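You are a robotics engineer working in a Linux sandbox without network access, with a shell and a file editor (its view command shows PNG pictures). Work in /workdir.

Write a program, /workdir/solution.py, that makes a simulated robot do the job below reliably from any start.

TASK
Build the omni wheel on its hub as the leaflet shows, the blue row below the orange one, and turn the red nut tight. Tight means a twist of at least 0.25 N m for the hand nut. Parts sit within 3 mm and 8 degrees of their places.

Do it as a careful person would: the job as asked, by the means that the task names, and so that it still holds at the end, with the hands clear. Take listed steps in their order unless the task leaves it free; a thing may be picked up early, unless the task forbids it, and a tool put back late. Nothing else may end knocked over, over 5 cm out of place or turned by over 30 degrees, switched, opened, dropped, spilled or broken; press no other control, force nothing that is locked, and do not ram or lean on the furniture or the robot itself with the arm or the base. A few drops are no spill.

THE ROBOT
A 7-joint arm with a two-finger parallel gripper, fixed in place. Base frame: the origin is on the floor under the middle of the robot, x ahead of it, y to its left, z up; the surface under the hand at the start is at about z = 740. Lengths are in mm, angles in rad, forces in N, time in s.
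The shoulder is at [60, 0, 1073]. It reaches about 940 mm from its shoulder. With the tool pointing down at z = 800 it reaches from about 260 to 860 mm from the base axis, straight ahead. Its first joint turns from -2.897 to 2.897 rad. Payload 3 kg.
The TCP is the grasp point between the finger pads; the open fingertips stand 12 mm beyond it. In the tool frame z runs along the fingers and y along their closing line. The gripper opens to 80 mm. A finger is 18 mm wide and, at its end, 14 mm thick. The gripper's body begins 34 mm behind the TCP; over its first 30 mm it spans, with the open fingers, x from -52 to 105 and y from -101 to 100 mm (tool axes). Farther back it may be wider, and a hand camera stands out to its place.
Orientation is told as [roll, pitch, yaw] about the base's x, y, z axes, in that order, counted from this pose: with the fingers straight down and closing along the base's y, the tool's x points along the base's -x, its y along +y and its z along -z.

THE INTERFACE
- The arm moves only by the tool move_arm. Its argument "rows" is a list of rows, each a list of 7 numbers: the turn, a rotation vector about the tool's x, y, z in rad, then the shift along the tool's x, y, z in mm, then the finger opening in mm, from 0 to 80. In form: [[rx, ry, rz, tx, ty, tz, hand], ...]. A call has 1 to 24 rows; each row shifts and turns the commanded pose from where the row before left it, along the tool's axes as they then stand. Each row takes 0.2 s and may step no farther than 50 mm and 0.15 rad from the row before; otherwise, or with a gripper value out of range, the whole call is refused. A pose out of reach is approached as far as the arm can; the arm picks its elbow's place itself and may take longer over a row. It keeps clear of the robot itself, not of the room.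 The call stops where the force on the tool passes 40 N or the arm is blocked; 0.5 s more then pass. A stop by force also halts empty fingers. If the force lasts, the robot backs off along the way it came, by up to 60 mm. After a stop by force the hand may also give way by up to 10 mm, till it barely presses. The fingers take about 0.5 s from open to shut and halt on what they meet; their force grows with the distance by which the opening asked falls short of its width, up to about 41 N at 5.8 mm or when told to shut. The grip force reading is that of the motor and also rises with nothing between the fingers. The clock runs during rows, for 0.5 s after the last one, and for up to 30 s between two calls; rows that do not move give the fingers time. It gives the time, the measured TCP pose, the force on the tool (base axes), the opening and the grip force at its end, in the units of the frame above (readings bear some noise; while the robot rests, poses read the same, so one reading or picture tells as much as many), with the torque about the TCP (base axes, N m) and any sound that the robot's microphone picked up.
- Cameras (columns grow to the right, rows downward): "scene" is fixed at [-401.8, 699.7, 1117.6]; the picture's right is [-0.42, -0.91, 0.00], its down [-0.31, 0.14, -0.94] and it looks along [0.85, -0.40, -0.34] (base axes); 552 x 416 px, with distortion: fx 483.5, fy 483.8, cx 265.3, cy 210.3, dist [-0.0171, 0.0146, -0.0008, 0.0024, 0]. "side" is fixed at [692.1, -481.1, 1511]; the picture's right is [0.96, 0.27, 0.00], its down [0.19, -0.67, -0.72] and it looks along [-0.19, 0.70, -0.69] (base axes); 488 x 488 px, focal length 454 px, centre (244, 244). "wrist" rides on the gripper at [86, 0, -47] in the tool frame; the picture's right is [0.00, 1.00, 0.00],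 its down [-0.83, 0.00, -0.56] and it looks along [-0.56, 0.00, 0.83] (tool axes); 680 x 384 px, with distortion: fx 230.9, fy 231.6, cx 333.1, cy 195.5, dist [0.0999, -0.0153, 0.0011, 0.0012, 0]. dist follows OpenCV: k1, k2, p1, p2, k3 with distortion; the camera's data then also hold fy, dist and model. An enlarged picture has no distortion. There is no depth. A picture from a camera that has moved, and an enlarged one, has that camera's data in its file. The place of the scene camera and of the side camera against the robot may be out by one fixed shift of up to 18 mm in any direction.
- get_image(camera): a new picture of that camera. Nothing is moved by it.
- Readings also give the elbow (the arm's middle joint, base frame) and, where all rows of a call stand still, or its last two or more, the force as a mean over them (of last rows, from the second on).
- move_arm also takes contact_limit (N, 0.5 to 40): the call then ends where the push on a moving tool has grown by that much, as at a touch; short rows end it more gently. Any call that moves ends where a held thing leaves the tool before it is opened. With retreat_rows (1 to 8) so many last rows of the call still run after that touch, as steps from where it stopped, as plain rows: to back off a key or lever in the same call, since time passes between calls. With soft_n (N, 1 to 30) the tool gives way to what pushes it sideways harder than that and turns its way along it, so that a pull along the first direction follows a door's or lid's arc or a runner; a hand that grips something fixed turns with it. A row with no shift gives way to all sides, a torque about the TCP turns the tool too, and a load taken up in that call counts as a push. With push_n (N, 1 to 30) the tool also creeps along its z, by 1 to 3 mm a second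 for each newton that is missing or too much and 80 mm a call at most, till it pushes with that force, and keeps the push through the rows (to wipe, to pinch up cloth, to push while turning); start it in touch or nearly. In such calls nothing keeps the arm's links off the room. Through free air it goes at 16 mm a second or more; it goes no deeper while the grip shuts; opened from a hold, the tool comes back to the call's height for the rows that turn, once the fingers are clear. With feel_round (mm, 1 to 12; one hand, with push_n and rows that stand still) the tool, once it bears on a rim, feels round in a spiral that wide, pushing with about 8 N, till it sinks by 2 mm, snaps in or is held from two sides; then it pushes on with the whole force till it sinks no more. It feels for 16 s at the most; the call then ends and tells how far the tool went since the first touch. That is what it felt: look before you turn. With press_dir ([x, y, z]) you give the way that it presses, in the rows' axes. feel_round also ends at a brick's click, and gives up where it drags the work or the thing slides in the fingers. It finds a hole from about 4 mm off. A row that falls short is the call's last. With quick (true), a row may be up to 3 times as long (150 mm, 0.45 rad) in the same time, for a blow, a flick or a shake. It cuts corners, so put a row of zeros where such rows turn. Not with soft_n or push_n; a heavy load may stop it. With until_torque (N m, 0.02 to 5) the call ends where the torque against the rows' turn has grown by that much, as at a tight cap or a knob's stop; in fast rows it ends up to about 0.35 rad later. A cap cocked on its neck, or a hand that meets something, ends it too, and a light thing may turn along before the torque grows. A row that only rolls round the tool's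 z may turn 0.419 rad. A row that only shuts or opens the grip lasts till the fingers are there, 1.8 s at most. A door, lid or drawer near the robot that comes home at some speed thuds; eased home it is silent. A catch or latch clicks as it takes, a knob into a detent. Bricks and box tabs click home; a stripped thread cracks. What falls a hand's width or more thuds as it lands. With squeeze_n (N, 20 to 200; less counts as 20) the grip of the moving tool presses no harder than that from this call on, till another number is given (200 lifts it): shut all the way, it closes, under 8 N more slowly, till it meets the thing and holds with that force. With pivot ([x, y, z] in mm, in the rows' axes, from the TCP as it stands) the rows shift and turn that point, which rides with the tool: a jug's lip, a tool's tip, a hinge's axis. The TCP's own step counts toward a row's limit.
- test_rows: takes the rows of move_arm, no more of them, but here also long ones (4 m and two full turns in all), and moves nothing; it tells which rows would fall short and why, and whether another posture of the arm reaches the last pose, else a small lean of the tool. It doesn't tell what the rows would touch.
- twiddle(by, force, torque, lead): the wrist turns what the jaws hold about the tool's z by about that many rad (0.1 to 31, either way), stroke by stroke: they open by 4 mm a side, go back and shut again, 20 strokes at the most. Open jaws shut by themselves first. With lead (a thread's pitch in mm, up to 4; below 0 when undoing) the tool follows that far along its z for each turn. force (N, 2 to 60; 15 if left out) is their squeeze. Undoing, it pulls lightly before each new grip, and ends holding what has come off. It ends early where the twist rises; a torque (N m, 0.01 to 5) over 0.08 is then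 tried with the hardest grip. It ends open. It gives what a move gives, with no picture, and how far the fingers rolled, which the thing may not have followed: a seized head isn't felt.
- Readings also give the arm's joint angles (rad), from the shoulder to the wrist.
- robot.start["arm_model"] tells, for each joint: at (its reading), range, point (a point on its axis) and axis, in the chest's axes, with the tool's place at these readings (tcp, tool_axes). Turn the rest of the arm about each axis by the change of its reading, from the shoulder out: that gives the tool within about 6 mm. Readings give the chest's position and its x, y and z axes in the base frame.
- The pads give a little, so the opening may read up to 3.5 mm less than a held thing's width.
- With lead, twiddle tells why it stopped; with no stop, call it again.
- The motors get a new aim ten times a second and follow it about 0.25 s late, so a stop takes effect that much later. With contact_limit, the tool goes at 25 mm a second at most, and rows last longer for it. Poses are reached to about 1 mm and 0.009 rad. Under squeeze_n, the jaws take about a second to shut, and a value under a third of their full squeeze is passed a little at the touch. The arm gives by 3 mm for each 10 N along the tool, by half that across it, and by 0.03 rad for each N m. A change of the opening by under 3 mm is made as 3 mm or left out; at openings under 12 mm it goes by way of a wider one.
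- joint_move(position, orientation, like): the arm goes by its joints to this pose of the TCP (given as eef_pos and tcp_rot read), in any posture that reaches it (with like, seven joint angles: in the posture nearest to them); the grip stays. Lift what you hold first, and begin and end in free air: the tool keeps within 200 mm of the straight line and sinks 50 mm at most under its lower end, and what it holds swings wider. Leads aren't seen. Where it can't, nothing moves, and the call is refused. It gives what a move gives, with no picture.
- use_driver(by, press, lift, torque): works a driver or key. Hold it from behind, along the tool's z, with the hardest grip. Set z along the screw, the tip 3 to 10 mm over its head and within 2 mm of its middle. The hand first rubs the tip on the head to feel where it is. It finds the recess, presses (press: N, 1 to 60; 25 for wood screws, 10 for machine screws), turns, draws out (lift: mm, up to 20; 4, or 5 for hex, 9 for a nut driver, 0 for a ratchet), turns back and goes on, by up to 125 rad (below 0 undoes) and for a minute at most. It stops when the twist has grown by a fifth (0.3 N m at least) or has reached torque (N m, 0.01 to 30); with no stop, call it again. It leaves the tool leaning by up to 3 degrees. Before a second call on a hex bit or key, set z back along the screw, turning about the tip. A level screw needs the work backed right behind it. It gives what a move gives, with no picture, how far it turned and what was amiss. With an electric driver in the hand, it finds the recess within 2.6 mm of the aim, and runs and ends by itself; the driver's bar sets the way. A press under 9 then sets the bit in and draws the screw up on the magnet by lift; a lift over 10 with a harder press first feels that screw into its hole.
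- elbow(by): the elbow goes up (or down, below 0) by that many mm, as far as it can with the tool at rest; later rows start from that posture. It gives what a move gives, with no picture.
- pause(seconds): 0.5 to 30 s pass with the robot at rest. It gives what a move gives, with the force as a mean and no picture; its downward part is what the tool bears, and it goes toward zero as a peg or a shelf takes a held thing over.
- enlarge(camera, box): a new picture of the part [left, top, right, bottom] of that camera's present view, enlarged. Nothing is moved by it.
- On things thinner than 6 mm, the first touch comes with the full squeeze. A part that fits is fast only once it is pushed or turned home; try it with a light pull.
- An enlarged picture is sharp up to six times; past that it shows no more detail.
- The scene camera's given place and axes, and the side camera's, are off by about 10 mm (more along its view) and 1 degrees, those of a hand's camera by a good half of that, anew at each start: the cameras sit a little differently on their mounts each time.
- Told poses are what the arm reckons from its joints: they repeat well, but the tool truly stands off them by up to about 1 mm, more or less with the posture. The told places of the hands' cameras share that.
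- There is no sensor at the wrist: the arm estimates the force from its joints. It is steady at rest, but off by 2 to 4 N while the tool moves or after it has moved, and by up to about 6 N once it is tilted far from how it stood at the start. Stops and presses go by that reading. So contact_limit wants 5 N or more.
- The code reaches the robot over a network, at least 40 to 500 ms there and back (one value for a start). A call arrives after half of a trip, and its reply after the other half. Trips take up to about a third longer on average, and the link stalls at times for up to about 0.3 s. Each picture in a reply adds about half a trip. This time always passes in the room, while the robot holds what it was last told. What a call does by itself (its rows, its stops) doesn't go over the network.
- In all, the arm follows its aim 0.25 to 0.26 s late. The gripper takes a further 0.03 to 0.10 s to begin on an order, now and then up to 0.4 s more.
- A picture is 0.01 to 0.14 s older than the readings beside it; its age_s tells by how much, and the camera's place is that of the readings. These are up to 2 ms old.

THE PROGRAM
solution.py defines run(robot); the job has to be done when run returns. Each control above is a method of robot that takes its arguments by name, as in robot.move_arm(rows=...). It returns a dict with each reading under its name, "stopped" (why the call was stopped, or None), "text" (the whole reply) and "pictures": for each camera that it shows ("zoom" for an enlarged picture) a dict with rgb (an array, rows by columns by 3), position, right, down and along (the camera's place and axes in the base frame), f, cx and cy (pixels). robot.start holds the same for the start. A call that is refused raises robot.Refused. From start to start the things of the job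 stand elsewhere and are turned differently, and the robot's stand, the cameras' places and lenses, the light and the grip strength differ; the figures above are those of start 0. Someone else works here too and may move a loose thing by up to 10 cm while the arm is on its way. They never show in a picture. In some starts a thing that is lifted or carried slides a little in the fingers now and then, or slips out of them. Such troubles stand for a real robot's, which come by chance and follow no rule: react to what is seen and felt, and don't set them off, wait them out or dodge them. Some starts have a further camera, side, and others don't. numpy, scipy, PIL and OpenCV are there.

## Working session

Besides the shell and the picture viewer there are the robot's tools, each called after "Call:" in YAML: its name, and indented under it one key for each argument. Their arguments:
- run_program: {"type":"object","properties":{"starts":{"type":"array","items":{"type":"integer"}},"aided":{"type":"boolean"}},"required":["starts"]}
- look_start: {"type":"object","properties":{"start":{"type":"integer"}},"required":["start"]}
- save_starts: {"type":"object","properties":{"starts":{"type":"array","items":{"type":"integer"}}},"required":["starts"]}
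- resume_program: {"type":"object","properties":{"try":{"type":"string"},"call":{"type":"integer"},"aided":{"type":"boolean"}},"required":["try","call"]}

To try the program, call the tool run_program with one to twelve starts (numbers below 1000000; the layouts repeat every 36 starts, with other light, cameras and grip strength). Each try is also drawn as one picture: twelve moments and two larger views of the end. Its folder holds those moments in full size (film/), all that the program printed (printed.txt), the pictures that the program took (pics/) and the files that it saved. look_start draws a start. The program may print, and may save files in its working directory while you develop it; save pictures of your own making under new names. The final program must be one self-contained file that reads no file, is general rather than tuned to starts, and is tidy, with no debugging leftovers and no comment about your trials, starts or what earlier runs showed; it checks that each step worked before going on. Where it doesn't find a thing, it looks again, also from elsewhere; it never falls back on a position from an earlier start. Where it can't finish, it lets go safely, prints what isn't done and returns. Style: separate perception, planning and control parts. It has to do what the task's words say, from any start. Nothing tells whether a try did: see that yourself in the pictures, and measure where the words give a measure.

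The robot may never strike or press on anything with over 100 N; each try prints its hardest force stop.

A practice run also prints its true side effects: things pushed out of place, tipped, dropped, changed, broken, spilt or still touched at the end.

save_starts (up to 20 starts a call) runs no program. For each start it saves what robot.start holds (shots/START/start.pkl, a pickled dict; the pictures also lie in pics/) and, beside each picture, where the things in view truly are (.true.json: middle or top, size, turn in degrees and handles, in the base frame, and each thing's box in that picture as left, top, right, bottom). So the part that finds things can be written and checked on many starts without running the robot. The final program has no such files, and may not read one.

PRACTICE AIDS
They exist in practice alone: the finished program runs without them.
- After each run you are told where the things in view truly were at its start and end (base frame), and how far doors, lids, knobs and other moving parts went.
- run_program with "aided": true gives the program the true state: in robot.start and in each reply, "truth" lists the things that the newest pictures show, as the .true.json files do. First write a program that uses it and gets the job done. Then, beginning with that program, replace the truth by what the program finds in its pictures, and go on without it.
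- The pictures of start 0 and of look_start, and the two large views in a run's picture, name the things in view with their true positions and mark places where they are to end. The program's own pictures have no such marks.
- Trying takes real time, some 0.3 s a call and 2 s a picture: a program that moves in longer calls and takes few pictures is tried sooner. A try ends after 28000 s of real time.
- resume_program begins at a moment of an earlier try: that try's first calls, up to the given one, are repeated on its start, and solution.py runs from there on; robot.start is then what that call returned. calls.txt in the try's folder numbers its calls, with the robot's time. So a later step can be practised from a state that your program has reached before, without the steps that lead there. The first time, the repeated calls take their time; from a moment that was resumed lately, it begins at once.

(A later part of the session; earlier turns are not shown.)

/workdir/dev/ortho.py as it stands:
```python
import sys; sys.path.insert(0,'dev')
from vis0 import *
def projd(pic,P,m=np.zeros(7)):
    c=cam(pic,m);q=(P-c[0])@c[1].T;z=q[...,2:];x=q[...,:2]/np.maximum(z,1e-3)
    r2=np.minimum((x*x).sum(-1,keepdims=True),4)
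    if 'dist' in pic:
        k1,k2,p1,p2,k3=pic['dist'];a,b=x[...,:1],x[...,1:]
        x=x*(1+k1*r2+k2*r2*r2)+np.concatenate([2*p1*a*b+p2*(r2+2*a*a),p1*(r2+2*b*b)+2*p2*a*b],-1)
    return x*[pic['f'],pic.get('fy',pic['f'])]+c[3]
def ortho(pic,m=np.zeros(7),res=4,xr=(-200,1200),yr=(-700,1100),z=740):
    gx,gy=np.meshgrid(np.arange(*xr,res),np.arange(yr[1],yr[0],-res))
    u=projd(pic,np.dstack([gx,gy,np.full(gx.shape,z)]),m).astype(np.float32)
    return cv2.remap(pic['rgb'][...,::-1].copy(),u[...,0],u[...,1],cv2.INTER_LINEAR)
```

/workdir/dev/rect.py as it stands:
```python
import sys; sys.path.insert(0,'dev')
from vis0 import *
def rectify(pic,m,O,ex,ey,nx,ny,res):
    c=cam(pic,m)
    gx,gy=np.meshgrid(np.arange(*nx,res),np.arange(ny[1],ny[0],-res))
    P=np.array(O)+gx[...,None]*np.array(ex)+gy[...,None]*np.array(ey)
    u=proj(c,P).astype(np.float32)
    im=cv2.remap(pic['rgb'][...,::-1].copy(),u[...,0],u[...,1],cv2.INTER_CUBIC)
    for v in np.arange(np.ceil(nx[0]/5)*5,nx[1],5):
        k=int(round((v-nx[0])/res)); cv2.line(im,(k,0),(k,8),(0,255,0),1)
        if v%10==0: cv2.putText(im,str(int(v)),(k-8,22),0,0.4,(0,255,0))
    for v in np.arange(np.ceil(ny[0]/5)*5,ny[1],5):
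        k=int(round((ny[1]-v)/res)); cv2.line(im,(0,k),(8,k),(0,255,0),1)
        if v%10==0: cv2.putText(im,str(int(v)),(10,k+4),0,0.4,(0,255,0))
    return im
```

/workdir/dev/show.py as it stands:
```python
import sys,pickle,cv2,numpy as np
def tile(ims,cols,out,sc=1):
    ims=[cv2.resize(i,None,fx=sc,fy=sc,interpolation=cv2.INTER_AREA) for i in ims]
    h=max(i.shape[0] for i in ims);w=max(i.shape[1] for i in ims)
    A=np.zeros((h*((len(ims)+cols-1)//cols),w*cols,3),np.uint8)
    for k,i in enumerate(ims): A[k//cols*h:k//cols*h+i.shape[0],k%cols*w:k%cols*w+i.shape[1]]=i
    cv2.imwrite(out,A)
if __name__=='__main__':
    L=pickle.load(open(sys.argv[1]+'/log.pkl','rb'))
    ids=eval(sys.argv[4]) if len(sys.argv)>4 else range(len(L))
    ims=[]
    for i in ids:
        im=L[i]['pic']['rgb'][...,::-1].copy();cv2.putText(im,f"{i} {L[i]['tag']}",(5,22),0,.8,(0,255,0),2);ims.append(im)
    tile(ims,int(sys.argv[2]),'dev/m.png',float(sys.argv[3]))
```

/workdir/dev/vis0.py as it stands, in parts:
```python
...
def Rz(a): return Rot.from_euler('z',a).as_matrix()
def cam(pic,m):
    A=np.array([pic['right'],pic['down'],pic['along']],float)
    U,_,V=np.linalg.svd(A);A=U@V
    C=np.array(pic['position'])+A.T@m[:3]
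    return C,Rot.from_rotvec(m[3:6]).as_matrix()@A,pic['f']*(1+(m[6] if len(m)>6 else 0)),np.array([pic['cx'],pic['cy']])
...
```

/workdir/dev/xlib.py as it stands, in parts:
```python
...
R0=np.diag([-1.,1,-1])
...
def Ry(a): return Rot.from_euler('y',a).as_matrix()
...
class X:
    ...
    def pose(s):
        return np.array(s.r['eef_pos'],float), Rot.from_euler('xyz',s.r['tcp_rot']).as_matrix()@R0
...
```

Call:
run_program:
  starts: [0]

```text
start 0: the program ran to its end; ended at 122 s after 97 calls; force stops 0; side effects: none; picture: runs/008_start0/film.png
truly, at the start (base frame, mm): slotted carrier middle [269.0, 333.0, 747.0], turned 56.0 degrees; wheel roller middle [589.0, 236.0, 751.0], turned 103.0 degrees; wheel roller middle [366.0, 241.0, 751.0], turned -105.0 degrees; wheel roller middle [602.0, 150.0, 755.0], turned -132.0 degrees; wheel roller middle [614.0, 421.0, 751.0], turned -173.0 degrees; wheel roller middle [899.0, 87.0, 751.0], turned -8.0 degrees; wheel roller middle [438.0, 225.0, 751.0], turned -134.0 degrees; plain cover middle [181.0, 559.0, 744.0], turned -69.0 degrees; slotted carrier middle [398.0, 482.0, 747.0], turned -46.0 degrees; wheel roller middle [372.0, 173.0, 751.0], turned -138.0 degrees; wheel roller middle [515.0, 26.0, 751.0], turned -65.0 degrees; wheel roller middle [632.0, -81.0, 751.0], turned 163.0 degrees; wheel roller middle [490.0, 83.0, 751.0], turned 33.0 degrees; wheel roller middle [808.0, 233.0, 751.0], turned 147.0 degrees; wheel roller middle [854.0, 13.0, 751.0], turned -89.0 degrees; plain cover middle [384.0, 723.0, 744.0], turned 144.0 degrees
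truly, at the end (base frame, mm): slotted carrier middle [269.0, 333.0, 747.0], turned 56.0 degrees; wheel roller middle [589.0, 236.0, 751.0], turned 103.0 degrees; wheel roller middle [366.0, 241.0, 751.0], turned -105.0 degrees; wheel roller middle [520.0, 169.0, 751.0], turned -133.0 degrees; wheel roller middle [614.0, 421.0, 751.0], turned -173.0 degrees; wheel roller middle [899.0, 87.0, 751.0], turned -8.0 degrees; wheel roller middle [438.0, 225.0, 751.0], turned -134.0 degrees; plain cover middle [181.0, 559.0, 744.0], turned -69.0 degrees; slotted carrier middle [398.0, 482.0, 747.0], turned -46.0 degrees; wheel roller middle [372.0, 173.0, 751.0], turned -138.0 degrees; wheel roller middle [515.0, 26.0, 751.0], turned -65.0 degrees; wheel roller middle [632.0, -81.0, 751.0], turned 163.0 degrees; wheel roller middle [490.0, 83.0, 751.0], turned 33.0 degrees; wheel roller middle [808.0, 233.0, 751.0], turned 147.0 degrees; wheel roller middle [854.0, 13.0, 751.0], turned -89.0 degrees; plain cover middle [384.0, 723.0, 744.0], turned 144.0 degrees
go [520. 200. 930.] err [ 0.1 -0.7  0. ] [-0.      0.0036 -0.001 ] None F [-0.2, -0.3, 0.9] gap 80.0 0.1 t 2.1
3
[[ 0.   0.1  0.1  0.   0.   0.   0.   1.1  1.5  1.5  1.5  1.1  0.1  0. ]
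 [ 0.1  0.2  0.2  0.1  0.1  0.1  0.1 -0.1  0.7  0.6  0.6 -0.1  0.6  0.5]
 [-0.1 -0.1 -0.1 -0.1 -0.1 -0.1 -0.1 -0.3 -0.2 -0.2 -0.2 -0.2 -0.2 -0.2]]
4
[[ 0.1  0.1  0.6  0.6  0.6  0.6  0.6  0.4  0.5  0.5  0.5  0.5  0.5  0.5]
 [ 0.1  0.1  0.8  0.7  0.7  0.7  0.7  1.5  1.3  1.3  1.3  1.3  1.3  1.3]
 [ 0.   0.   0.1  0.1  0.1  0.1  0.1 -0.1 -0.1 -0.1 -0.1 -0.1 -0.1 -0.1]]
5
[[ 0.   0.  -0.8 -0.7 -0.8 -0.5 -0.6 -0.6 -0.6 -0.6 -0.6 -0.6 -0.6 -0.6]
 [ 0.   0.  -0.6 -0.2 -0.3 -0.3 -0.3 -0.4 -0.4 -0.3 -0.3 -0.4 -0.4 -0.3]
 [ 0.   0.   0.7  0.5  0.5  1.5  1.4  1.5  1.5  1.5  1.5  1.5  1.5  1.5]]
2
[[ 0.  -0.  -0.   0.   0.1  0.2  0.1  0.1  0.1  0.1  0.2  0.1  0.1  0.2]
 [ 0.  -0.1 -0.1  0.  -0.  -0.1 -0.  -0.  -0.  -0.  -0.1 -0.  -0.  -0.1]
 [ 0.  -0.  -0.   0.  -1.  -0.9 -0.9 -0.9 -0.9 -1.  -1.  -1.  -1.  -1. ]
 [ 0.   0.   0.   0.   9.   9.   9.   9.  17.  17.   7.   9.   9.   9. ]]
0
[[ 0.  -0.1  0.  -0.1  0.  -0.1  0.  -0.1 -0.1 -0.1 -0.1 -0.1  0.  -0. ]
 [ 0.   0.2  0.1  0.1  0.1  0.1  0.1  0.3  0.3  0.3  0.3  0.3  0.  -0.1]
 [ 0.  -0.1  0.   0.   0.   0.   0.   0.   0.   0.   0.   0.   0.   0.1]
 [ 0.   9.   7.   7.   7.   7.   7.  21.  20.  20.  20.  20.   7.   7. ]]
go [602. 150. 875.] err [-1.   0.3 -0.8] [-0.0016  0.0042  0.    ] None F [0.1, -0.4, 0.2] gap 62.1 0.0 t 104.1
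go [602. 150. 785.] err [ 0.6 -0.2  0.9] [-0.0016  0.0042  0.    ] None F [-1.0, -0.1, 0.2] gap 62.1 0.1 t 105.4
go [602.  150.  758.5] err [-0.1  0.7 -0.2] [ 0.001  -0.0063  0.001 ] None F [-1.5, -0.2, 0.2] gap 62.1 0.1 t 107.4
grip 0 [601.7, 150.9, 758.3] 48.7 41.7 [-1.4, -0.1, 0.2] None
go [602. 150. 835.] err [ 0.1 -0.5  0.3] [-0.0023  0.0034  0.002 ] None F [-0.2, -0.5, -0.5] gap 48.7 40.9 t 111.9
go [520. 170. 835.] err [ 0.   0.6 -0.8] [0.0028 0.0002 0.002 ] None F [0.4, 1.5, -0.9] gap 48.7 40.5 t 114.0
go [520. 170. 754.] err [-0.2 -0.8  0.4] [ 0.0028  0.0001 -0.007 ] None F [-1.5, -0.5, -0.6] gap 48.7 41.2 t 118.1
grip 62 [519.9, 169.2, 754.6] 61.8 0.0 [-1.6, -0.5, -0.3] None
go [520. 170. 840.] err [-0.9  0.   0.3] [ 0.003  -0.0027  0.    ] None F [0.4, 1.4, 1.0] gap 61.8 0.1 t 121.2
```

```bash
cd /workdir; head -24 runs/008_start0/printed.txt | cut -c1-120; python3 dev/show.py runs/008_start0 3 0.8 "[1,2,4,7,8,9]"
```

```text
go [520. 200. 930.] err [ 0.1 -0.7  0. ] [-0.      0.0036 -0.001 ] None F [-0.2, -0.3, 0.9] gap 80.0 0.1 t 2.1
3
[[ 0.   0.1  0.1  0.   0.   0.   0.   1.1  1.5  1.5  1.5  1.1  0.1  0. ]
 [ 0.1  0.2  0.2  0.1  0.1  0.1  0.1 -0.1  0.7  0.6  0.6 -0.1  0.6  0.5]
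 [-0.1 -0.1 -0.1 -0.1 -0.1 -0.1 -0.1 -0.3 -0.2 -0.2 -0.2 -0.2 -0.2 -0.2]]
4
[[ 0.1  0.1  0.6  0.6  0.6  0.6  0.6  0.4  0.5  0.5  0.5  0.5  0.5  0.5]
 [ 0.1  0.1  0.8  0.7  0.7  0.7  0.7  1.5  1.3  1.3  1.3  1.3  1.3  1.3]
 [ 0.   0.   0.1  0.1  0.1  0.1  0.1 -0.1 -0.1 -0.1 -0.1 -0.1 -0.1 -0.1]]
5
[[ 0.   0.  -0.8 -0.7 -0.8 -0.5 -0.6 -0.6 -0.6 -0.6 -0.6 -0.6 -0.6 -0.6]
 [ 0.   0.  -0.6 -0.2 -0.3 -0.3 -0.3 -0.4 -0.4 -0.3 -0.3 -0.4 -0.4 -0.3]
 [ 0.   0.   0.7  0.5  0.5  1.5  1.4  1.5  1.5  1.5  1.5  1.5  1.5  1.5]]
2
[[ 0.  -0.  -0.   0.   0.1  0.2  0.1  0.1  0.1  0.1  0.2  0.1  0.1  0.2]
 [ 0.  -0.1 -0.1  0.  -0.  -0.1 -0.  -0.  -0.  -0.  -0.1 -0.  -0.  -0.1]
 [ 0.  -0.  -0.   0.  -1.  -0.9 -0.9 -0.9 -0.9 -1.  -1.  -1.  -1.  -1. ]
 [ 0.   0.   0.   0.   9.   9.   9.   9.  17.  17.   7.   9.   9.   9. ]]
0
[[ 0.  -0.1  0.  -0.1  0.  -0.1  0.  -0.1 -0.1 -0.1 -0.1 -0.1  0.  -0. ]
 [ 0.   0.2  0.1  0.1  0.1  0.1  0.1  0.3  0.3  0.3  0.3  0.3  0.  -0.1]
 [ 0.  -0.1  0.   0.   0.   0.   0.   0.   0.   0.   0.   0.   0.   0.1]
 [ 0.   9.   7.   7.   7.   7.   7.  21.  20.  20.  20.  20.   7.   7. ]]
go [602. 150. 875.] err [-1.   0.3 -0.8] [-0.0016  0.0042  0.    ] None F [0.1, -0.4, 0.2] gap 62.1 0.0 t 104.1
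```

View /workdir/dev/m.png

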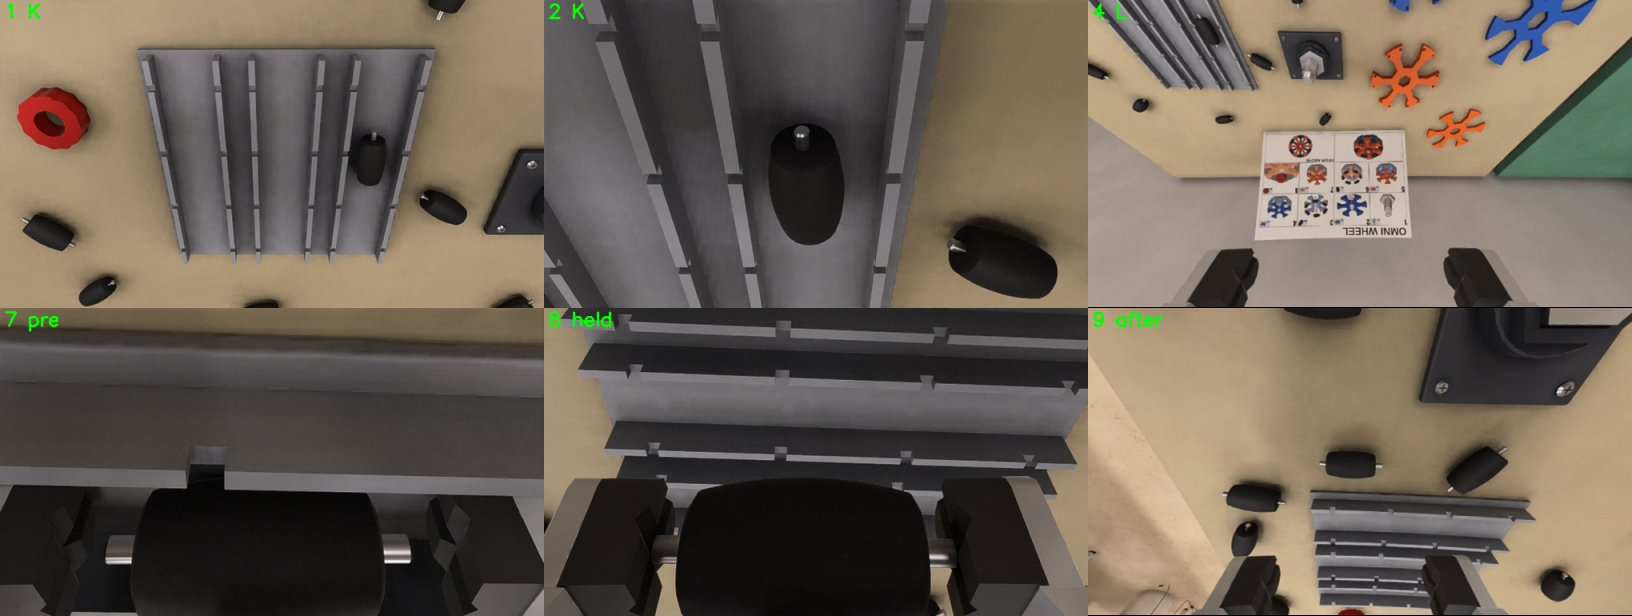

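```bash
cd /workdir; cat > dev/fit3.py <<'E'
import sys; sys.path.insert(0,'dev')
from rect import *
from ortho import projd
L=pickle.load(open('runs/008_start0/log.pkl','rb'))
m=np.load('dev/x004.npy')[:7]
ex,ey=Rz(0.785)[:,0],Rz(0.785)[:,1]
a=rectify(L[0]['pic'],m,[660,100,761],ex,ey,(-110,110),(-110,110),0.35)
b=rectify(L[3]['pic'],m,[660,100,761],ex,ey,(-110,110),(-110,110),0.35)
H=[e for e in pickle.load(open('runs/004_start0/log.pkl','rb')) if e['tag']=='H']
c=rectify(H[0]['pic'],m,[506,307.5,746],ex,ey,(-55,55),(-55,55),0.175)
cv2.imwrite('dev/m.png',np.hstack([a,b,c]))
# leaflet corners by triangulation
def corners(pic):
    i=pic['rgb'].astype(float);g=i[...,2]
    return i
import itertools
sift=cv2.SIFT_create();F=[]
for e in L[4:7]:
    g=cv2.resize(cv2.cvtColor(e['pic']['rgb'],cv2.COLOR_RGB2GRAY),None,fx=2,fy=2,interpolation=cv2.INTER_CUBIC)
    k,d=sift.detectAndCompute(g,None);p=e['pic'];K=np.array([[p['f'],0,p['cx']],[0,p['fy'],p['cy']],[0,0,1]])
    u=(np.array([x.pt for x in k])+.5)/2-.5;x=cv2.undistortPoints(u[:,None],K,np.array(p['dist']))[:,0];c=cam(p,m)
    r=np.c_[x,np.ones(len(x))]@c[1];F.append((c[0],r/np.linalg.norm(r,axis=1)[:,None],d))
P=[]
for A,B in itertools.combinations(F,2):
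    for p,q in cv2.BFMatcher().knnMatch(A[2],B[2],k=2):
        if p.distance<.75*q.distance:
            r,s=A[1][p.queryIdx],B[1][p.trainIdx];t=np.linalg.lstsq(np.c_[r,-s],B[0]-A[0],rcond=None)[0]
            x,y=A[0]+t[0]*r,B[0]+t[1]*s
            if np.linalg.norm(x-y)<3:P.append((x+y)/2)
P=np.array(P);P=P[(P[:,2]>770)&(P@ex>720)&(P@ex<1100)]
s=least_squares(lambda x:P@ex-x[0]-x[1]*(P[:,2]-740)-x[2]*(P@ey),[760,.7,0],loss='cauchy');print(len(P),s.x,np.degrees(np.arctan(1/s.x[1])),np.median(abs(s.fun)),np.array([506,307.5,0])@ex,np.array([506,307.5,0])@ey)
up=ex*s.x[1]+[0,0,1];up/=np.linalg.norm(up);al=ey+s.x[2]*ex
gx,gy=np.meshgrid(np.arange(-400,100,1.),np.arange(400,-50,-1.))
u=projd(L[4]['pic'],ex*s.x[0]+[0,0,740]+gx[...,None]*al+gy[...,None]*up,m).astype(np.float32)
im=cv2.remap(L[4]['pic']['rgb'][...,::-1].copy(),u[...,0],u[...,1],cv2.INTER_CUBIC)
M=cv2.imread('dev/m.png');im=cv2.copyMakeBorder(im,0,0,0,M.shape[1]-500,0);cv2.imwrite('dev/m.png',np.vstack([M,im]))
E
python3 dev/fit3.py
```

```text
819 [ 7.75191190e+02  5.75557817e-01 -2.57813904e-02] 60.07708473779413 1.1975171351389482 575.287207388503 -140.13164887040128
```

View /workdir/dev/m.png

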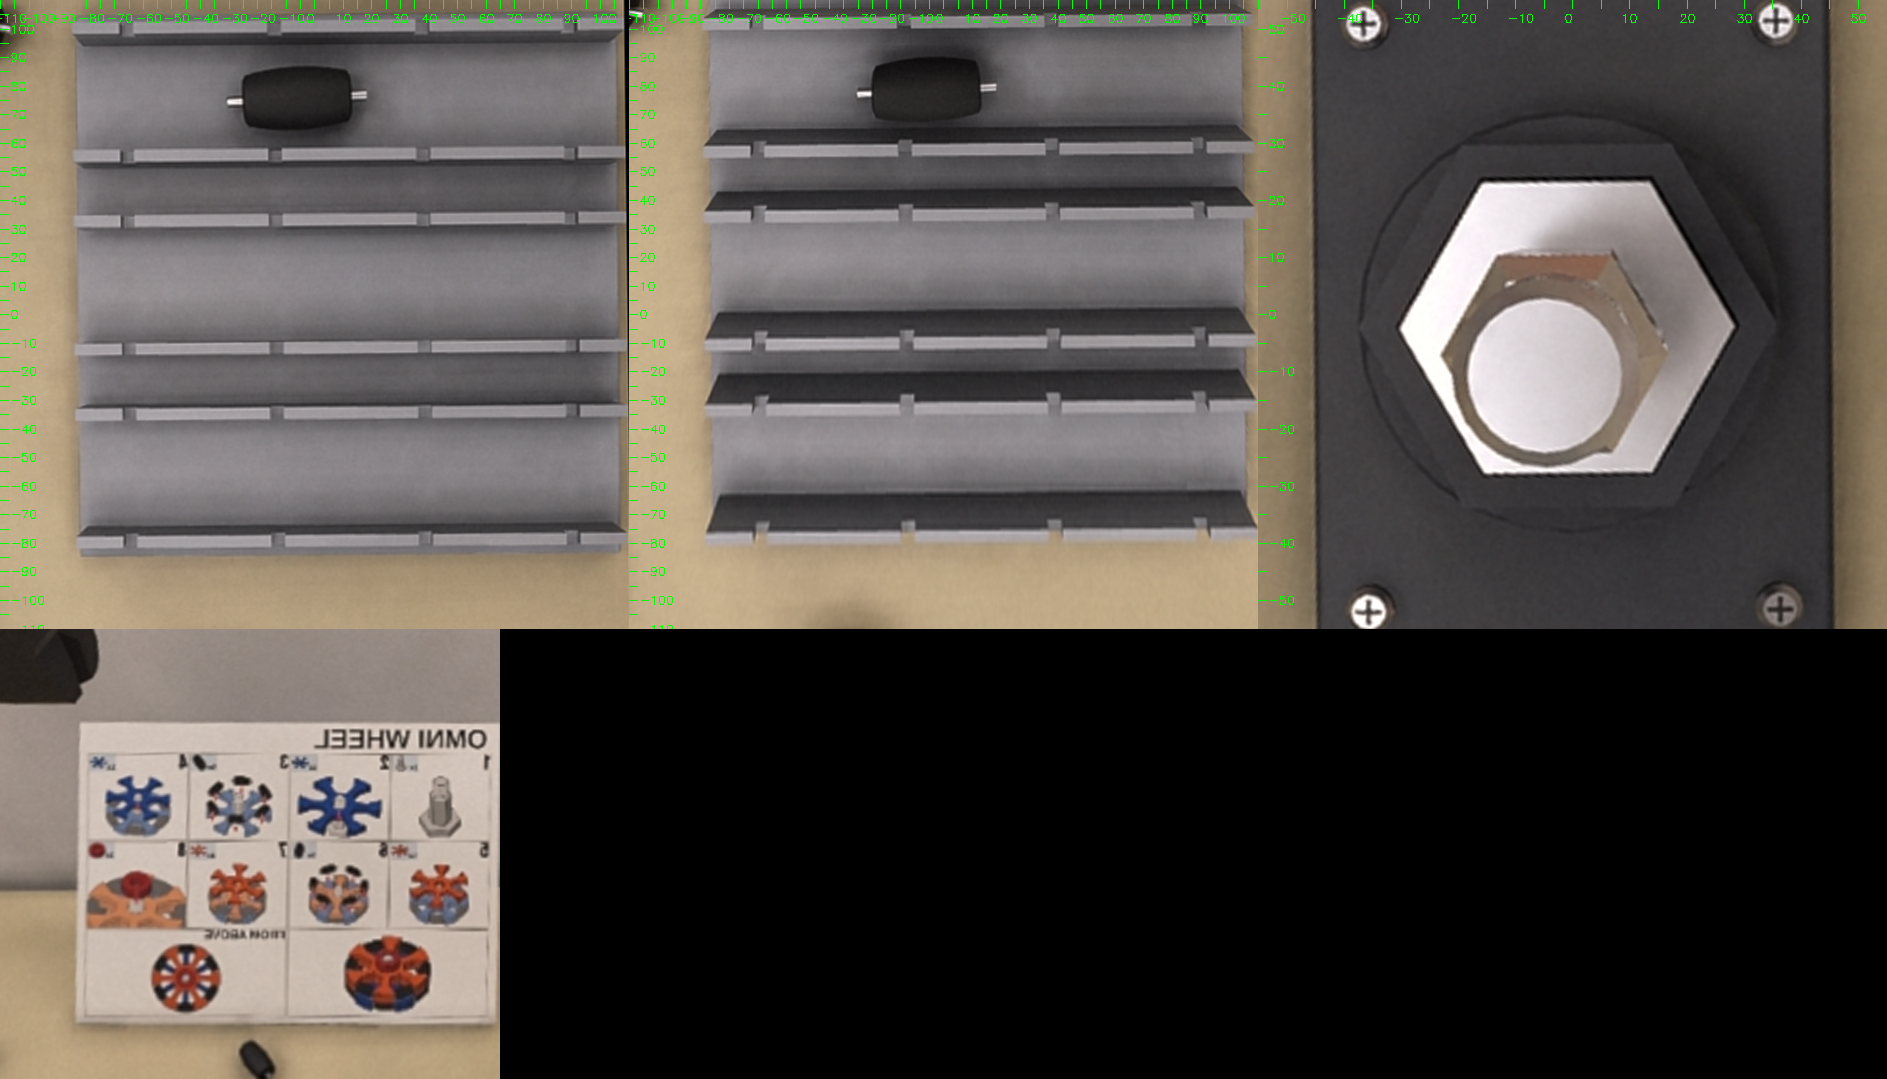

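```bash
cd /workdir; python3 - <<'E'
import sys; sys.path.insert(0,'dev')
from ortho import *
import json
np.set_printoptions(linewidth=200,suppress=True,precision=2)
for s in range(36):
    d=pickle.load(open(f'shots/{s}/start.pkl','rb'));p=d['pictures']['wrist'];im=p['rgb'].astype(float)
    med=np.median(im.reshape(-1,3),0)
    T=json.load(open(f'shots/{s}/pics/000_wrist.true.json'))['things']
    ro=[];tb=[]
    for t in T:
        if 'box' in t and t['name']=='wheel roller':
            l,tp,r,b=t['box'];c=im[max(0,tp-4):b+4,max(0,l-4):r+4].reshape(-1,3)
            if len(c)>200:
                o=np.argsort(c.sum(1));ro.append(c[o[len(o)//12]]);tb.append(c[o[-len(o)//8]])
    tb=np.median(tb,0);W=cv2.GaussianBlur(im,(0,0),1)/tb
    bl=W[(W[...,2]>2.5*W[...,0])&(W[...,2]>.9)];og=W[(W[...,0]>1.6*W[...,1])&(W[...,0]>.9)]
    f=lambda a:np.median(a,0) if len(a) else 0
    if s%2==0 or s in(11,25): print(s,'med/tb',med/tb,'table',tb,'roller',np.median(ro,0)/tb,'blue',f(bl),'orange',f(og))
E
cat > dev/e6.py <<'E'
def run(robot):
    x=X(robot)
    def T(p,R,tag):
        p0,Ra=x.pose();rv=Rot.from_matrix(Ra.T@R).as_rotvec()
        r=robot.test_rows(rows=[[*map(float,rv),*map(float,Ra.T@(np.array(p)-p0)),60.]])
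        z=R[:,2];P7=np.array(p)-207*z-[60,0,1073];u=P7-z*(P7@z);W=P7-88*u/np.linalg.norm(u)
        print(tag,round(np.linalg.norm(W)),{k:v for k,v in r.items() if k not in('text',)} if tag=='a' else '',r['text'][:330])
    T([860,0,755],R0,'a');T([850,0,755],R0,'b');T([880,0,755],R0,'b2');T([940,0,755],Ry(-.6)@R0,'c');T([965,0,755],Ry(-.6)@R0,'c2')
    T([415,0,790],Ry(-.35)@Rz(1.57)@R0,'d');T([380,0,790],Ry(-.35)@Rz(1.57)@R0,'e');T([280,0,755],R0,'f');T([250,0,755],R0,'g');T([500,0,900],Rz(-2.3)@R0,'h')
E
cat dev/xlib.py dev/e6.py > solution.py
```

```text
0 med/tb [1.04 1.02 0.98] table [153.5 134.  111. ] roller [0.16 0.17 0.19] blue [0.33 0.59 1.34] orange [1.24 0.61 0.33]
2 med/tb [0.88 0.83 0.84] table [190.  177.5 139.5] roller [0.21 0.2  0.22] blue [0.25 0.47 1.09] orange [1.15 0.56 0.29]
4 med/tb [1.02 1.02 1.1 ] table [181.  166.  131.5] roller [0.19 0.18 0.22] blue [0.22 0.4  0.94] orange [0.95 0.45 0.32]
6 med/tb [0.94 0.93 0.93] table [172.5 159.5 128.5] roller [0.2  0.2  0.24] blue [0.27 0.51 1.2 ] orange [1.18 0.58 0.31]
8 med/tb [0.96 0.93 0.95] table [200.5 189.5 151. ] roller [0.21 0.22 0.22] blue [0.31 0.59 1.34] orange [1.22 0.64 0.34]
10 med/tb [1.02 1.02 1.03] table [169.  159.5 132.5] roller [0.17 0.17 0.19] blue [0.29 0.57 1.33] orange [1.03 0.49 0.28]
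11 med/tb [0.96 0.95 1.  ] table [199. 152. 108.] roller [0.2  0.19 0.21] blue [0.25 0.53 1.28] orange [1.17 0.6  0.33]
12 med/tb [1.06 1.06 1.16] table [154.  141.5 111. ] roller [0.18 0.18 0.22] blue [0.28 0.56 1.36] orange [1.26 0.64 0.34]
14 med/tb [0.99 0.98 1.04] table [157.  142.5 110.5] roller [0.19 0.2  0.22] blue [0.24 0.41 0.95] orange [1.29 0.65 0.36]
16 med/tb [0.98 0.97 1.04] table [170.  153.5 123.5] roller [0.22 0.21 0.23] blue [0.29 0.6  1.45] orange [1.28 0.68 0.39]
18 med/tb [1.04 1.05 1.12] table [163. 150. 118.] roller [0.18 0.17 0.19] blue 0 orange 0
20 med/tb [0.97 0.96 1.03] table [152. 138. 108.] roller [0.18 0.2  0.21] blue [0.33 0.6  1.39] orange [1.29 0.66 0.37]
22 med/tb [1.03 1.05 1.12] table [178. 165. 132.] roller [0.21 0.21 0.23] blue [0.23 0.41 0.94] orange [0.95 0.44 0.35]
24 med/tb [0.99 0.99 0.98] table [176. 153. 120.] roller [0.19 0.18 0.18] blue 0 orange [1.22 0.61 0.3 ]
25 med/tb [1.   1.   1.05] table [158.5 148.5 123. ] roller [0.18 0.2  0.23] blue [0.25 0.59 1.43] orange [1.25 0.65 0.36]
26 med/tb [1.03 1.02 1.08] table [147. 138. 109.] roller [0.2  0.2  0.22] blue [0.24 0.41 0.93] orange [1.22 0.62 0.35]
28 med/tb [1.04 1.02 1.08] table [174. 163. 132.] roller [0.18 0.17 0.21] blue [0.33 0.59 1.38] orange [1.38 0.7  0.38]
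30 med/tb [0.99 0.99 0.91] table [138. 126. 115.] roller [0.17 0.16 0.17] blue [0.23 0.55 1.22] orange [1.32 0.64 0.3 ]
32 med/tb [0.98 0.97 1.  ] table [140. 129.  99.] roller [0.17 0.17 0.2 ] blue [0.24 0.48 1.18] orange [1.13 0.55 0.29]
34 med/tb [1.12 1.15 1.14] table [136.  122.  109.5] roller [0.17 0.18 0.19] blue [0.22 0.44 0.98] orange [1.01 0.47 0.29]
```

Call:
run_program:
  starts: [16]

```text
start 16: the program ran to its end; ended at 1 s after 10 calls; force stops 0; side effects: none; picture: runs/009_start16/film.png
truly, at the start (base frame, mm): slotted carrier middle [339.0, 136.0, 747.0], turned -154.0 degrees; wheel roller middle [491.0, -441.0, 751.0], turned 119.0 degrees; wheel roller middle [535.0, -553.0, 751.0], turned 88.0 degrees; wheel roller middle [336.0, -440.0, 751.0], turned 1.0 degrees; wheel roller middle [668.0, -309.0, 751.0], turned -147.0 degrees; wheel roller middle [287.0, -15.0, 751.0], turned -30.0 degrees; wheel roller middle [403.0, -467.0, 751.0], turned 89.0 degrees; plain cover middle [336.0, 397.0, 744.0], turned 159.0 degrees; slotted carrier middle [553.0, 150.0, 747.0], turned -103.0 degrees; wheel roller middle [302.0, -320.0, 751.0], turned 69.0 degrees; wheel roller middle [305.0, -225.0, 751.0], turned -105.0 degrees; wheel roller middle [358.0, -46.0, 751.0], turned -180.0 degrees; wheel roller middle [425.0, -138.0, 751.0], turned 4.0 degrees; wheel roller middle [351.0, -124.0, 751.0], turned 49.0 degrees; wheel roller middle [605.0, -121.0, 751.0], turned -66.0 degrees; plain cover middle [537.0, 367.0, 744.0], turned -89.0 degrees
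truly, at the end (base frame, mm): slotted carrier middle [339.0, 136.0, 747.0], turned -154.0 degrees; wheel roller middle [491.0, -441.0, 751.0], turned 119.0 degrees; wheel roller middle [535.0, -553.0, 751.0], turned 88.0 degrees; wheel roller middle [336.0, -440.0, 751.0], turned 1.0 degrees; wheel roller middle [668.0, -309.0, 751.0], turned -147.0 degrees; wheel roller middle [287.0, -15.0, 751.0], turned -30.0 degrees; wheel roller middle [403.0, -467.0, 751.0], turned 89.0 degrees; plain cover middle [336.0, 397.0, 744.0], turned 159.0 degrees; slotted carrier middle [553.0, 150.0, 747.0], turned -103.0 degrees; wheel roller middle [302.0, -320.0, 751.0], turned 69.0 degrees; wheel roller middle [305.0, -225.0, 751.0], turned -105.0 degrees; wheel roller middle [358.0, -46.0, 751.0], turned -180.0 degrees; wheel roller middle [425.0, -138.0, 751.0], turned 4.0 degrees; wheel roller middle [351.0, -124.0, 751.0], turned 49.0 degrees; wheel roller middle [605.0, -121.0, 751.0], turned -66.0 degrees; plain cover middle [537.0, 367.0, 744.0], turned -89.0 degrees
a 721 {'stopped': None, 'every row is in reach': '', 'pictures': {}} every row is in reach
b 711  every row is in reach
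b2 740  would fall short: row 1 (row 1: the arm is stretched; short by 25.0 mm and 0.0 rad; no clear posture reaches the last pose from here; it does with the tool turned by [0.0, -0.524, 0.0] rad about the base axes)
c 718  every row is in reach
c2 742  would fall short: row 1 (row 1: the arm is stretched; short by 26.0 mm and 0.017 rad; no clear posture reaches the last pose from here)
d 234  every row is in reach
e 204  every row is in reach
f 172  would fall short: row 1 (row 1: joint 4 at its end (1 is at the shoulder); short by 143.0 mm and 0.0 rad; another posture of the arm reaches the last pose)
g 151  would fall short: row 1 (row 1: joint 2, 4 at its end (1 is at the shoulder); short by 184.0 mm and 0.0 rad; no clear posture reaches the last pose from here; it does with the tool turned by [0.0, 0.262, 0.0] rad about the base axes)
h 354  every row is in reach
```

```bash
cd /workdir; head -c 1300 runs/009_start16/printed.txt
```

```text
a 721 {'stopped': None, 'every row is in reach': '', 'pictures': {}} every row is in reach
b 711  every row is in reach
b2 740  would fall short: row 1 (row 1: the arm is stretched; short by 25.0 mm and 0.0 rad; no clear posture reaches the last pose from here; it does with the tool turned by [0.0, -0.524, 0.0] rad about the base axes)
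c 718  every row is in reach
c2 742  would fall short: row 1 (row 1: the arm is stretched; short by 26.0 mm and 0.017 rad; no clear posture reaches the last pose from here)
d 234  every row is in reach
e 204  every row is in reach
f 172  would fall short: row 1 (row 1: joint 4 at its end (1 is at the shoulder); short by 143.0 mm and 0.0 rad; another posture of the arm reaches the last pose)
g 151  would fall short: row 1 (row 1: joint 2, 4 at its end (1 is at the shoulder); short by 184.0 mm and 0.0 rad; no clear posture reaches the last pose from here; it does with the tool turned by [0.0, 0.262, 0.0] rad about the base axes)
h 354  every row is in reach
```

```bash
mkdir -p /workdir/dev/src; cd /workdir/dev/src; cat > 1_model.py <<'E'
"""Builds the omni wheel on its hub in the leaflet's order and turns the nut tight.

Blue carrier, six rollers, blue cover, orange carrier, six rollers, orange cover, red nut.
The file has five parts: the models of the things, perception, planning, control, and the job.
Lengths are in mm, angles in rad, and poses in the base frame unless said otherwise.
"""
import itertools
from dataclasses import dataclass, field

import cv2
import numpy as np
from scipy.optimize import least_squares
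from scipy.spatial import ConvexHull
from scipy.spatial.transform import Rotation

# ======================================================================================
# Models: geometry, and the shapes of the things
# ======================================================================================

UP = np.array([0.0, 0.0, 1.0])
FINGERS_DOWN = np.diag([-1.0, 1.0, -1.0])
SECTOR = np.pi / 3
DEG = np.pi / 180

TABLE_GUESS = 740.0
PLATE_RADIUS = 74.8
CORE_WIDTH = 58.8                  # across the flats between a plate's spokes
NECK_RADIUS, NECK_WIDTH = 40.5, 13.5
SLOT_RADIUS, SLOT_SINK = 65.6, 2.7  # a seated roller's axis: from the hub, below the carrier's top
ROLLER_RADIUS = 10.8
FLANGE_HEIGHT = 34.0               # over the table
HEX_LENGTH, SHAFT_LENGTH = 40.5, 63.3  # over the flange
THREAD_PITCH = 1.5
LEAFLET_WIDTH, LEAFLET_HEIGHT = 420.0, 270.0


def rot(axis, angle):
    """The matrix of a turn about "x", "y" or "z"."""
    i, j = {"x": (1, 2), "y": (2, 0), "z": (0, 1)}[axis]
    matrix = np.eye(3)
    matrix[i, i] = matrix[j, j] = np.cos(angle)
    matrix[j, i], matrix[i, j] = np.sin(angle), -np.sin(angle)
    return matrix


def from_rotvec(vector):
    return Rotation.from_rotvec(vector).as_matrix()


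def to_rotvec(matrix):
    return Rotation.from_matrix(matrix).as_rotvec()


def unit(vectors):
    return vectors / np.maximum(np.linalg.norm(vectors, axis=-1, keepdims=True), 1e-9)


def wrap(angle, period=2 * np.pi):
    return (angle + period / 2) % period - period / 2


def flat_distance(a, b):
    return float(np.hypot(a[0] - b[0], a[1] - b[1]))


class Pose:
    """A place p and axes R (as columns)."""

    def __init__(self, p=(0, 0, 0), R=None):
        self.p = np.array(p, float)
        self.R = np.eye(3) if R is None else np.array(R, float)

    @classmethod
    def level(cls, x, y, z, yaw):
        return cls((x, y, z), rot("z", yaw))

    def __matmul__(self, other):
        return Pose(self.apply(other.p), self.R @ other.R)

    def apply(self, points):
        return np.asarray(points) @ self.R.T + self.p

    def inv(self):
        return Pose(-self.R.T @ self.p, self.R.T)

    def raised(self, height):
        return Pose(self.p + height * UP, self.R)

    def along(self, x=0.0, y=0.0, z=0.0):
        return self @ Pose((x, y, z))

    def turned(self, axis, angle):
        return Pose(self.p, self.R @ rot(axis, angle))

    @property
    def yaw(self):
        return float(np.arctan2(self.R[1, 0], self.R[0, 0]))

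    @property
    def tilt(self):
        return float(np.arccos(min(1.0, abs(self.R[2, 2]))))


def regular(count, radius, phase=0.0):
    angles = phase + np.arange(count) * 2 * np.pi / count
    return np.c_[np.cos(angles), np.sin(angles)] * np.reshape(radius, (-1, 1))


def hexagon(across_flats, phase=0.0):
    """A hexagon with a flat that faces the angle phase."""
    return regular(6, across_flats / np.sqrt(3), phase + SECTOR / 2)


def rectangle(half_x, half_y, y=0.0):
    return np.array([[1, -1], [1, 1], [-1, 1], [-1, -1]]) * [half_x, half_y] + [0.0, y]


def at_height(outline, z):
    return np.c_[outline, np.full(len(outline), z)]


def extrude(outline, bottom, top):
    return np.vstack([at_height(outline, bottom), at_height(outline, top)])


def turn_outline(outline, angle):
    return outline @ rot("z", angle)[:2, :2].T


def spoke_from_half(half):
    """Completes a spoke's outline by mirroring it about the spoke's axis, 30 degrees from x."""
    mirrored = turn_outline(np.array(half) * [1, -1], SECTOR)
    return np.vstack([half, mirrored[::-1]])


class Solid:
    """A convex body, as the planes that bound it."""

    def __init__(self, corners, planes=None):
        self.corners = corners
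        if planes is None:
            planes = np.unique(ConvexHull(corners).equations.round(4), axis=0)
        self.planes = planes
        self.low, self.high = corners.min(0), corners.max(0)

    def placed(self, pose):
        normals = self.planes[:, :3] @ pose.R.T
        return Solid(pose.apply(self.corners), np.c_[normals, self.planes[:, 3] - normals @ pose.p])

    def distance(self, points):
        """The least distance of the points from the body, below 0 inside; never too large."""
        return float((points @ self.planes[:, :3].T + self.planes[:, 3]).max(1).min())


class Prism:
    """A thing with a flat top and upright sides, its origin in the middle of its underside.

    rings are the top's outlines, holes running clockwise; shade names the picture channel
    in which the top is brighter than what lies beside it.
    """

    def __init__(self, rings, height, shade, solids, period, wall=None, spacing=4.0):
        self.rings, self.height, self.shade, self.period = rings, height, shade, period
        self.solids = [Solid(corners) for corners in solids]
        self.wall = wall or height
        self.rest = 0.0
        self.radius = max(np.linalg.norm(ring, axis=1).max() for ring in rings)
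        points, tangents = [], []
        for ring in rings:
            for a, b in zip(ring, np.roll(ring, -1, 0)):
                count = max(1, int(round(np.linalg.norm(b - a) / spacing)))
                points += [a + (b - a) * (i + 0.5) / count for i in range(count)]
                tangents += [unit(b - a)] * count
        self.points = at_height(np.array(points), height)
        self.tangents = at_height(np.array(tangents), 0.0)
        self.outward = np.cross(self.tangents, UP)
        self.cloud = np.vstack([self.points, self.points * [1, 1, 0]])

    def contour(self, eye):
        """Edge points, tangents, outward normals, and how wide the side below each shows."""
        facing = (unit(eye - self.points) * self.outward).sum(1)
        return self.points, self.tangents, self.outward, self.wall * np.maximum(facing, 0)


class Barrel:
    """A roller, its origin in its middle and its axle along x."""

    shade, period, rest, height, radius = "dark", np.pi, ROLLER_RADIUS, 0.0, 25.0

    def __init__(self):
        stations = np.r_[-19.0, np.linspace(-18, 18, 13), 19.0]
        radii = np.r_[8.0, 10.95 - 2.1 * (stations[1:-1] / 18) ** 2, 8.0]
        self.skin = self._revolve(stations, radii, 60)
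        self.rings = [np.vstack([np.c_[stations, -radii], np.c_[stations, radii][::-1]])]
        body = self._revolve(stations[::7], radii[::7] + [1.3, 0, 1.3], 8)
        axle = self._revolve([-25, 25], [2, 2], 4)
        self.solids = [Solid(body), Solid(axle)]
        self.cloud = np.vstack([self._revolve(stations, radii, 12), axle])

    @staticmethod
    def _revolve(stations, radii, count):
        return np.vstack([np.c_[np.full(count, s), regular(count, r)]
                          for s, r in zip(stations, radii)])

    def contour(self, eye, count=90):
        """The outline as it is seen from eye; see Prism.contour."""
        sight = unit(-eye)
        right = unit(np.cross(sight, [0.1, 0.99, 0.1] if abs(sight[1]) < 0.8 else UP))
        rays = self.skin - eye
        flat = np.c_[rays @ right, rays @ np.cross(sight, right)] / (rays @ sight)[:, None]
        order = cv2.convexHull((flat * 1000).astype(np.float32), returnPoints=False).ravel()
        order = np.r_[order, order[0]]
        run = np.r_[0, np.cumsum(np.linalg.norm(np.diff(flat[order], axis=0), axis=1))]
        marks = (np.arange(count) + 0.5) * run[-1] / count
        piece = np.searchsorted(run, marks) - 1
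        a, b = self.skin[order[piece]], self.skin[order[piece + 1]]
        points = a + (b - a) * ((marks - run[piece]) / np.diff(run)[piece])[:, None]
        outward = unit(np.cross(b - a, points - eye))
        outward *= np.sign((outward * points).sum(1, keepdims=True))
        return points, unit(b - a), outward, np.zeros(count)


def plate(colour, slotted):
    """A carrier or cover. Its x axis runs through a gap; hole_phase is where its hole has a flat."""
    side = [(29.4, 9.25), (47.8, 20.0)]
    slot = [(63.1, 20.0), (63.1, 26.0), (68.1, 26.0), (68.1, 20.0)]
    rim = [(72.0, 20.0), (70.4, 26.0), (64.85, 37.3)]
    spoke = spoke_from_half(side + slot * slotted + rim)
    height, hole_phase = (13.6 if slotted else 8.6), (0.0 if colour == "blue" else SECTOR / 2)
    pieces = [hexagon(CORE_WIDTH)] + [turn_outline(spoke_from_half(half), k * SECTOR)
                                      for half in (side, side[1:] + rim) for k in range(6)]
    rings = [np.vstack([turn_outline(spoke, k * SECTOR) for k in range(6)]),
             hexagon(24.5, hole_phase)[::-1]]
    shape = Prism(rings, height, colour, [extrude(p, 0, height) for p in pieces], SECTOR)
    shape.hole_phase = hole_phase
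    return shape


ROLLER = Barrel()
CARRIER = {colour: plate(colour, True) for colour in ("blue", "orange")}
COVER = {colour: plate(colour, False) for colour in ("blue", "orange")}
NUT = Prism([regular(48, 20.6 + 0.7 * np.cos(np.arange(48) * np.pi / 2)), regular(32, 10.3)[::-1]],
            16.0, "red", [extrude(regular(12, 21.4), 0, 16)], np.pi / 6)
HUB = Prism([hexagon(44.5)], 0.0, "bright",
            [extrude(hexagon(24.2), 0, HEX_LENGTH + 5), extrude(regular(10, 10.3), 0, SHAFT_LENGTH),
             extrude(regular(12, 33.0), -FLANGE_HEIGHT, 0)], SECTOR, wall=0.1, spacing=2.0)
HUB_BASE = Prism([rectangle(44.5, 59.5)], 6.0, "dark", [extrude(rectangle(45, 60), 0, 6.5)], np.pi)
RAILS = [rectangle(96, 2, y) for y in (-90, -45, -22.5, 22.5, 45, 90)]
RACK = Prism(RAILS, 21.5, "bright", [extrude(rail, 0, 21.5) for rail in RAILS]
             + [extrude(rectangle(96, 96), 0, 4)], np.pi, wall=17.0, spacing=8.0)


@dataclass(eq=False)
class Thing:
    """Something that was seen: its shape, its pose and how well the two fit the picture."""
    shape: object
    pose: Pose
    quality: float = 0.0
    view: object = None

    def solids(self):
        return [solid.placed(self.pose) for solid in self.shape.solids]


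@dataclass
class Scene:
    """All that is known of the bench."""
    table: float = TABLE_GUESS
    leaflet: Solid = None
    rack: Thing = None
    base: Thing = None
    hub: Thing = None
    loose: list = field(default_factory=list)
    mounted: list = field(default_factory=list)
    landmarks: list = field(default_factory=list)   # points known to lie on the table
E
cat > 2_perception.py <<'E'


# ======================================================================================
# Perception: from the wrist camera's pictures to the poses of things
# ======================================================================================

def ramp(values, zero, one):
    return np.clip((values - zero) / (one - zero), 0, 1)


def sample(image, pixels):
    pixels = np.clip(pixels, -1e4, 1e4).astype(np.float32)
    flat = pixels.reshape(pixels.shape[0], -1, 2)
    values = cv2.remap(image, flat[..., 0], flat[..., 1], cv2.INTER_LINEAR,
                       borderMode=cv2.BORDER_REPLICATE)
    return values.reshape(pixels.shape[:-1] + image.shape[2:])


def told_frame(picture):
    axes = np.array([picture["right"], picture["down"], picture["along"]], float).T
    return Pose(picture["position"], Rotation.from_matrix(axes).as_matrix())


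def project(lens, points):
    """Pixels of points in the camera's frame; points outside its view land outside the picture."""
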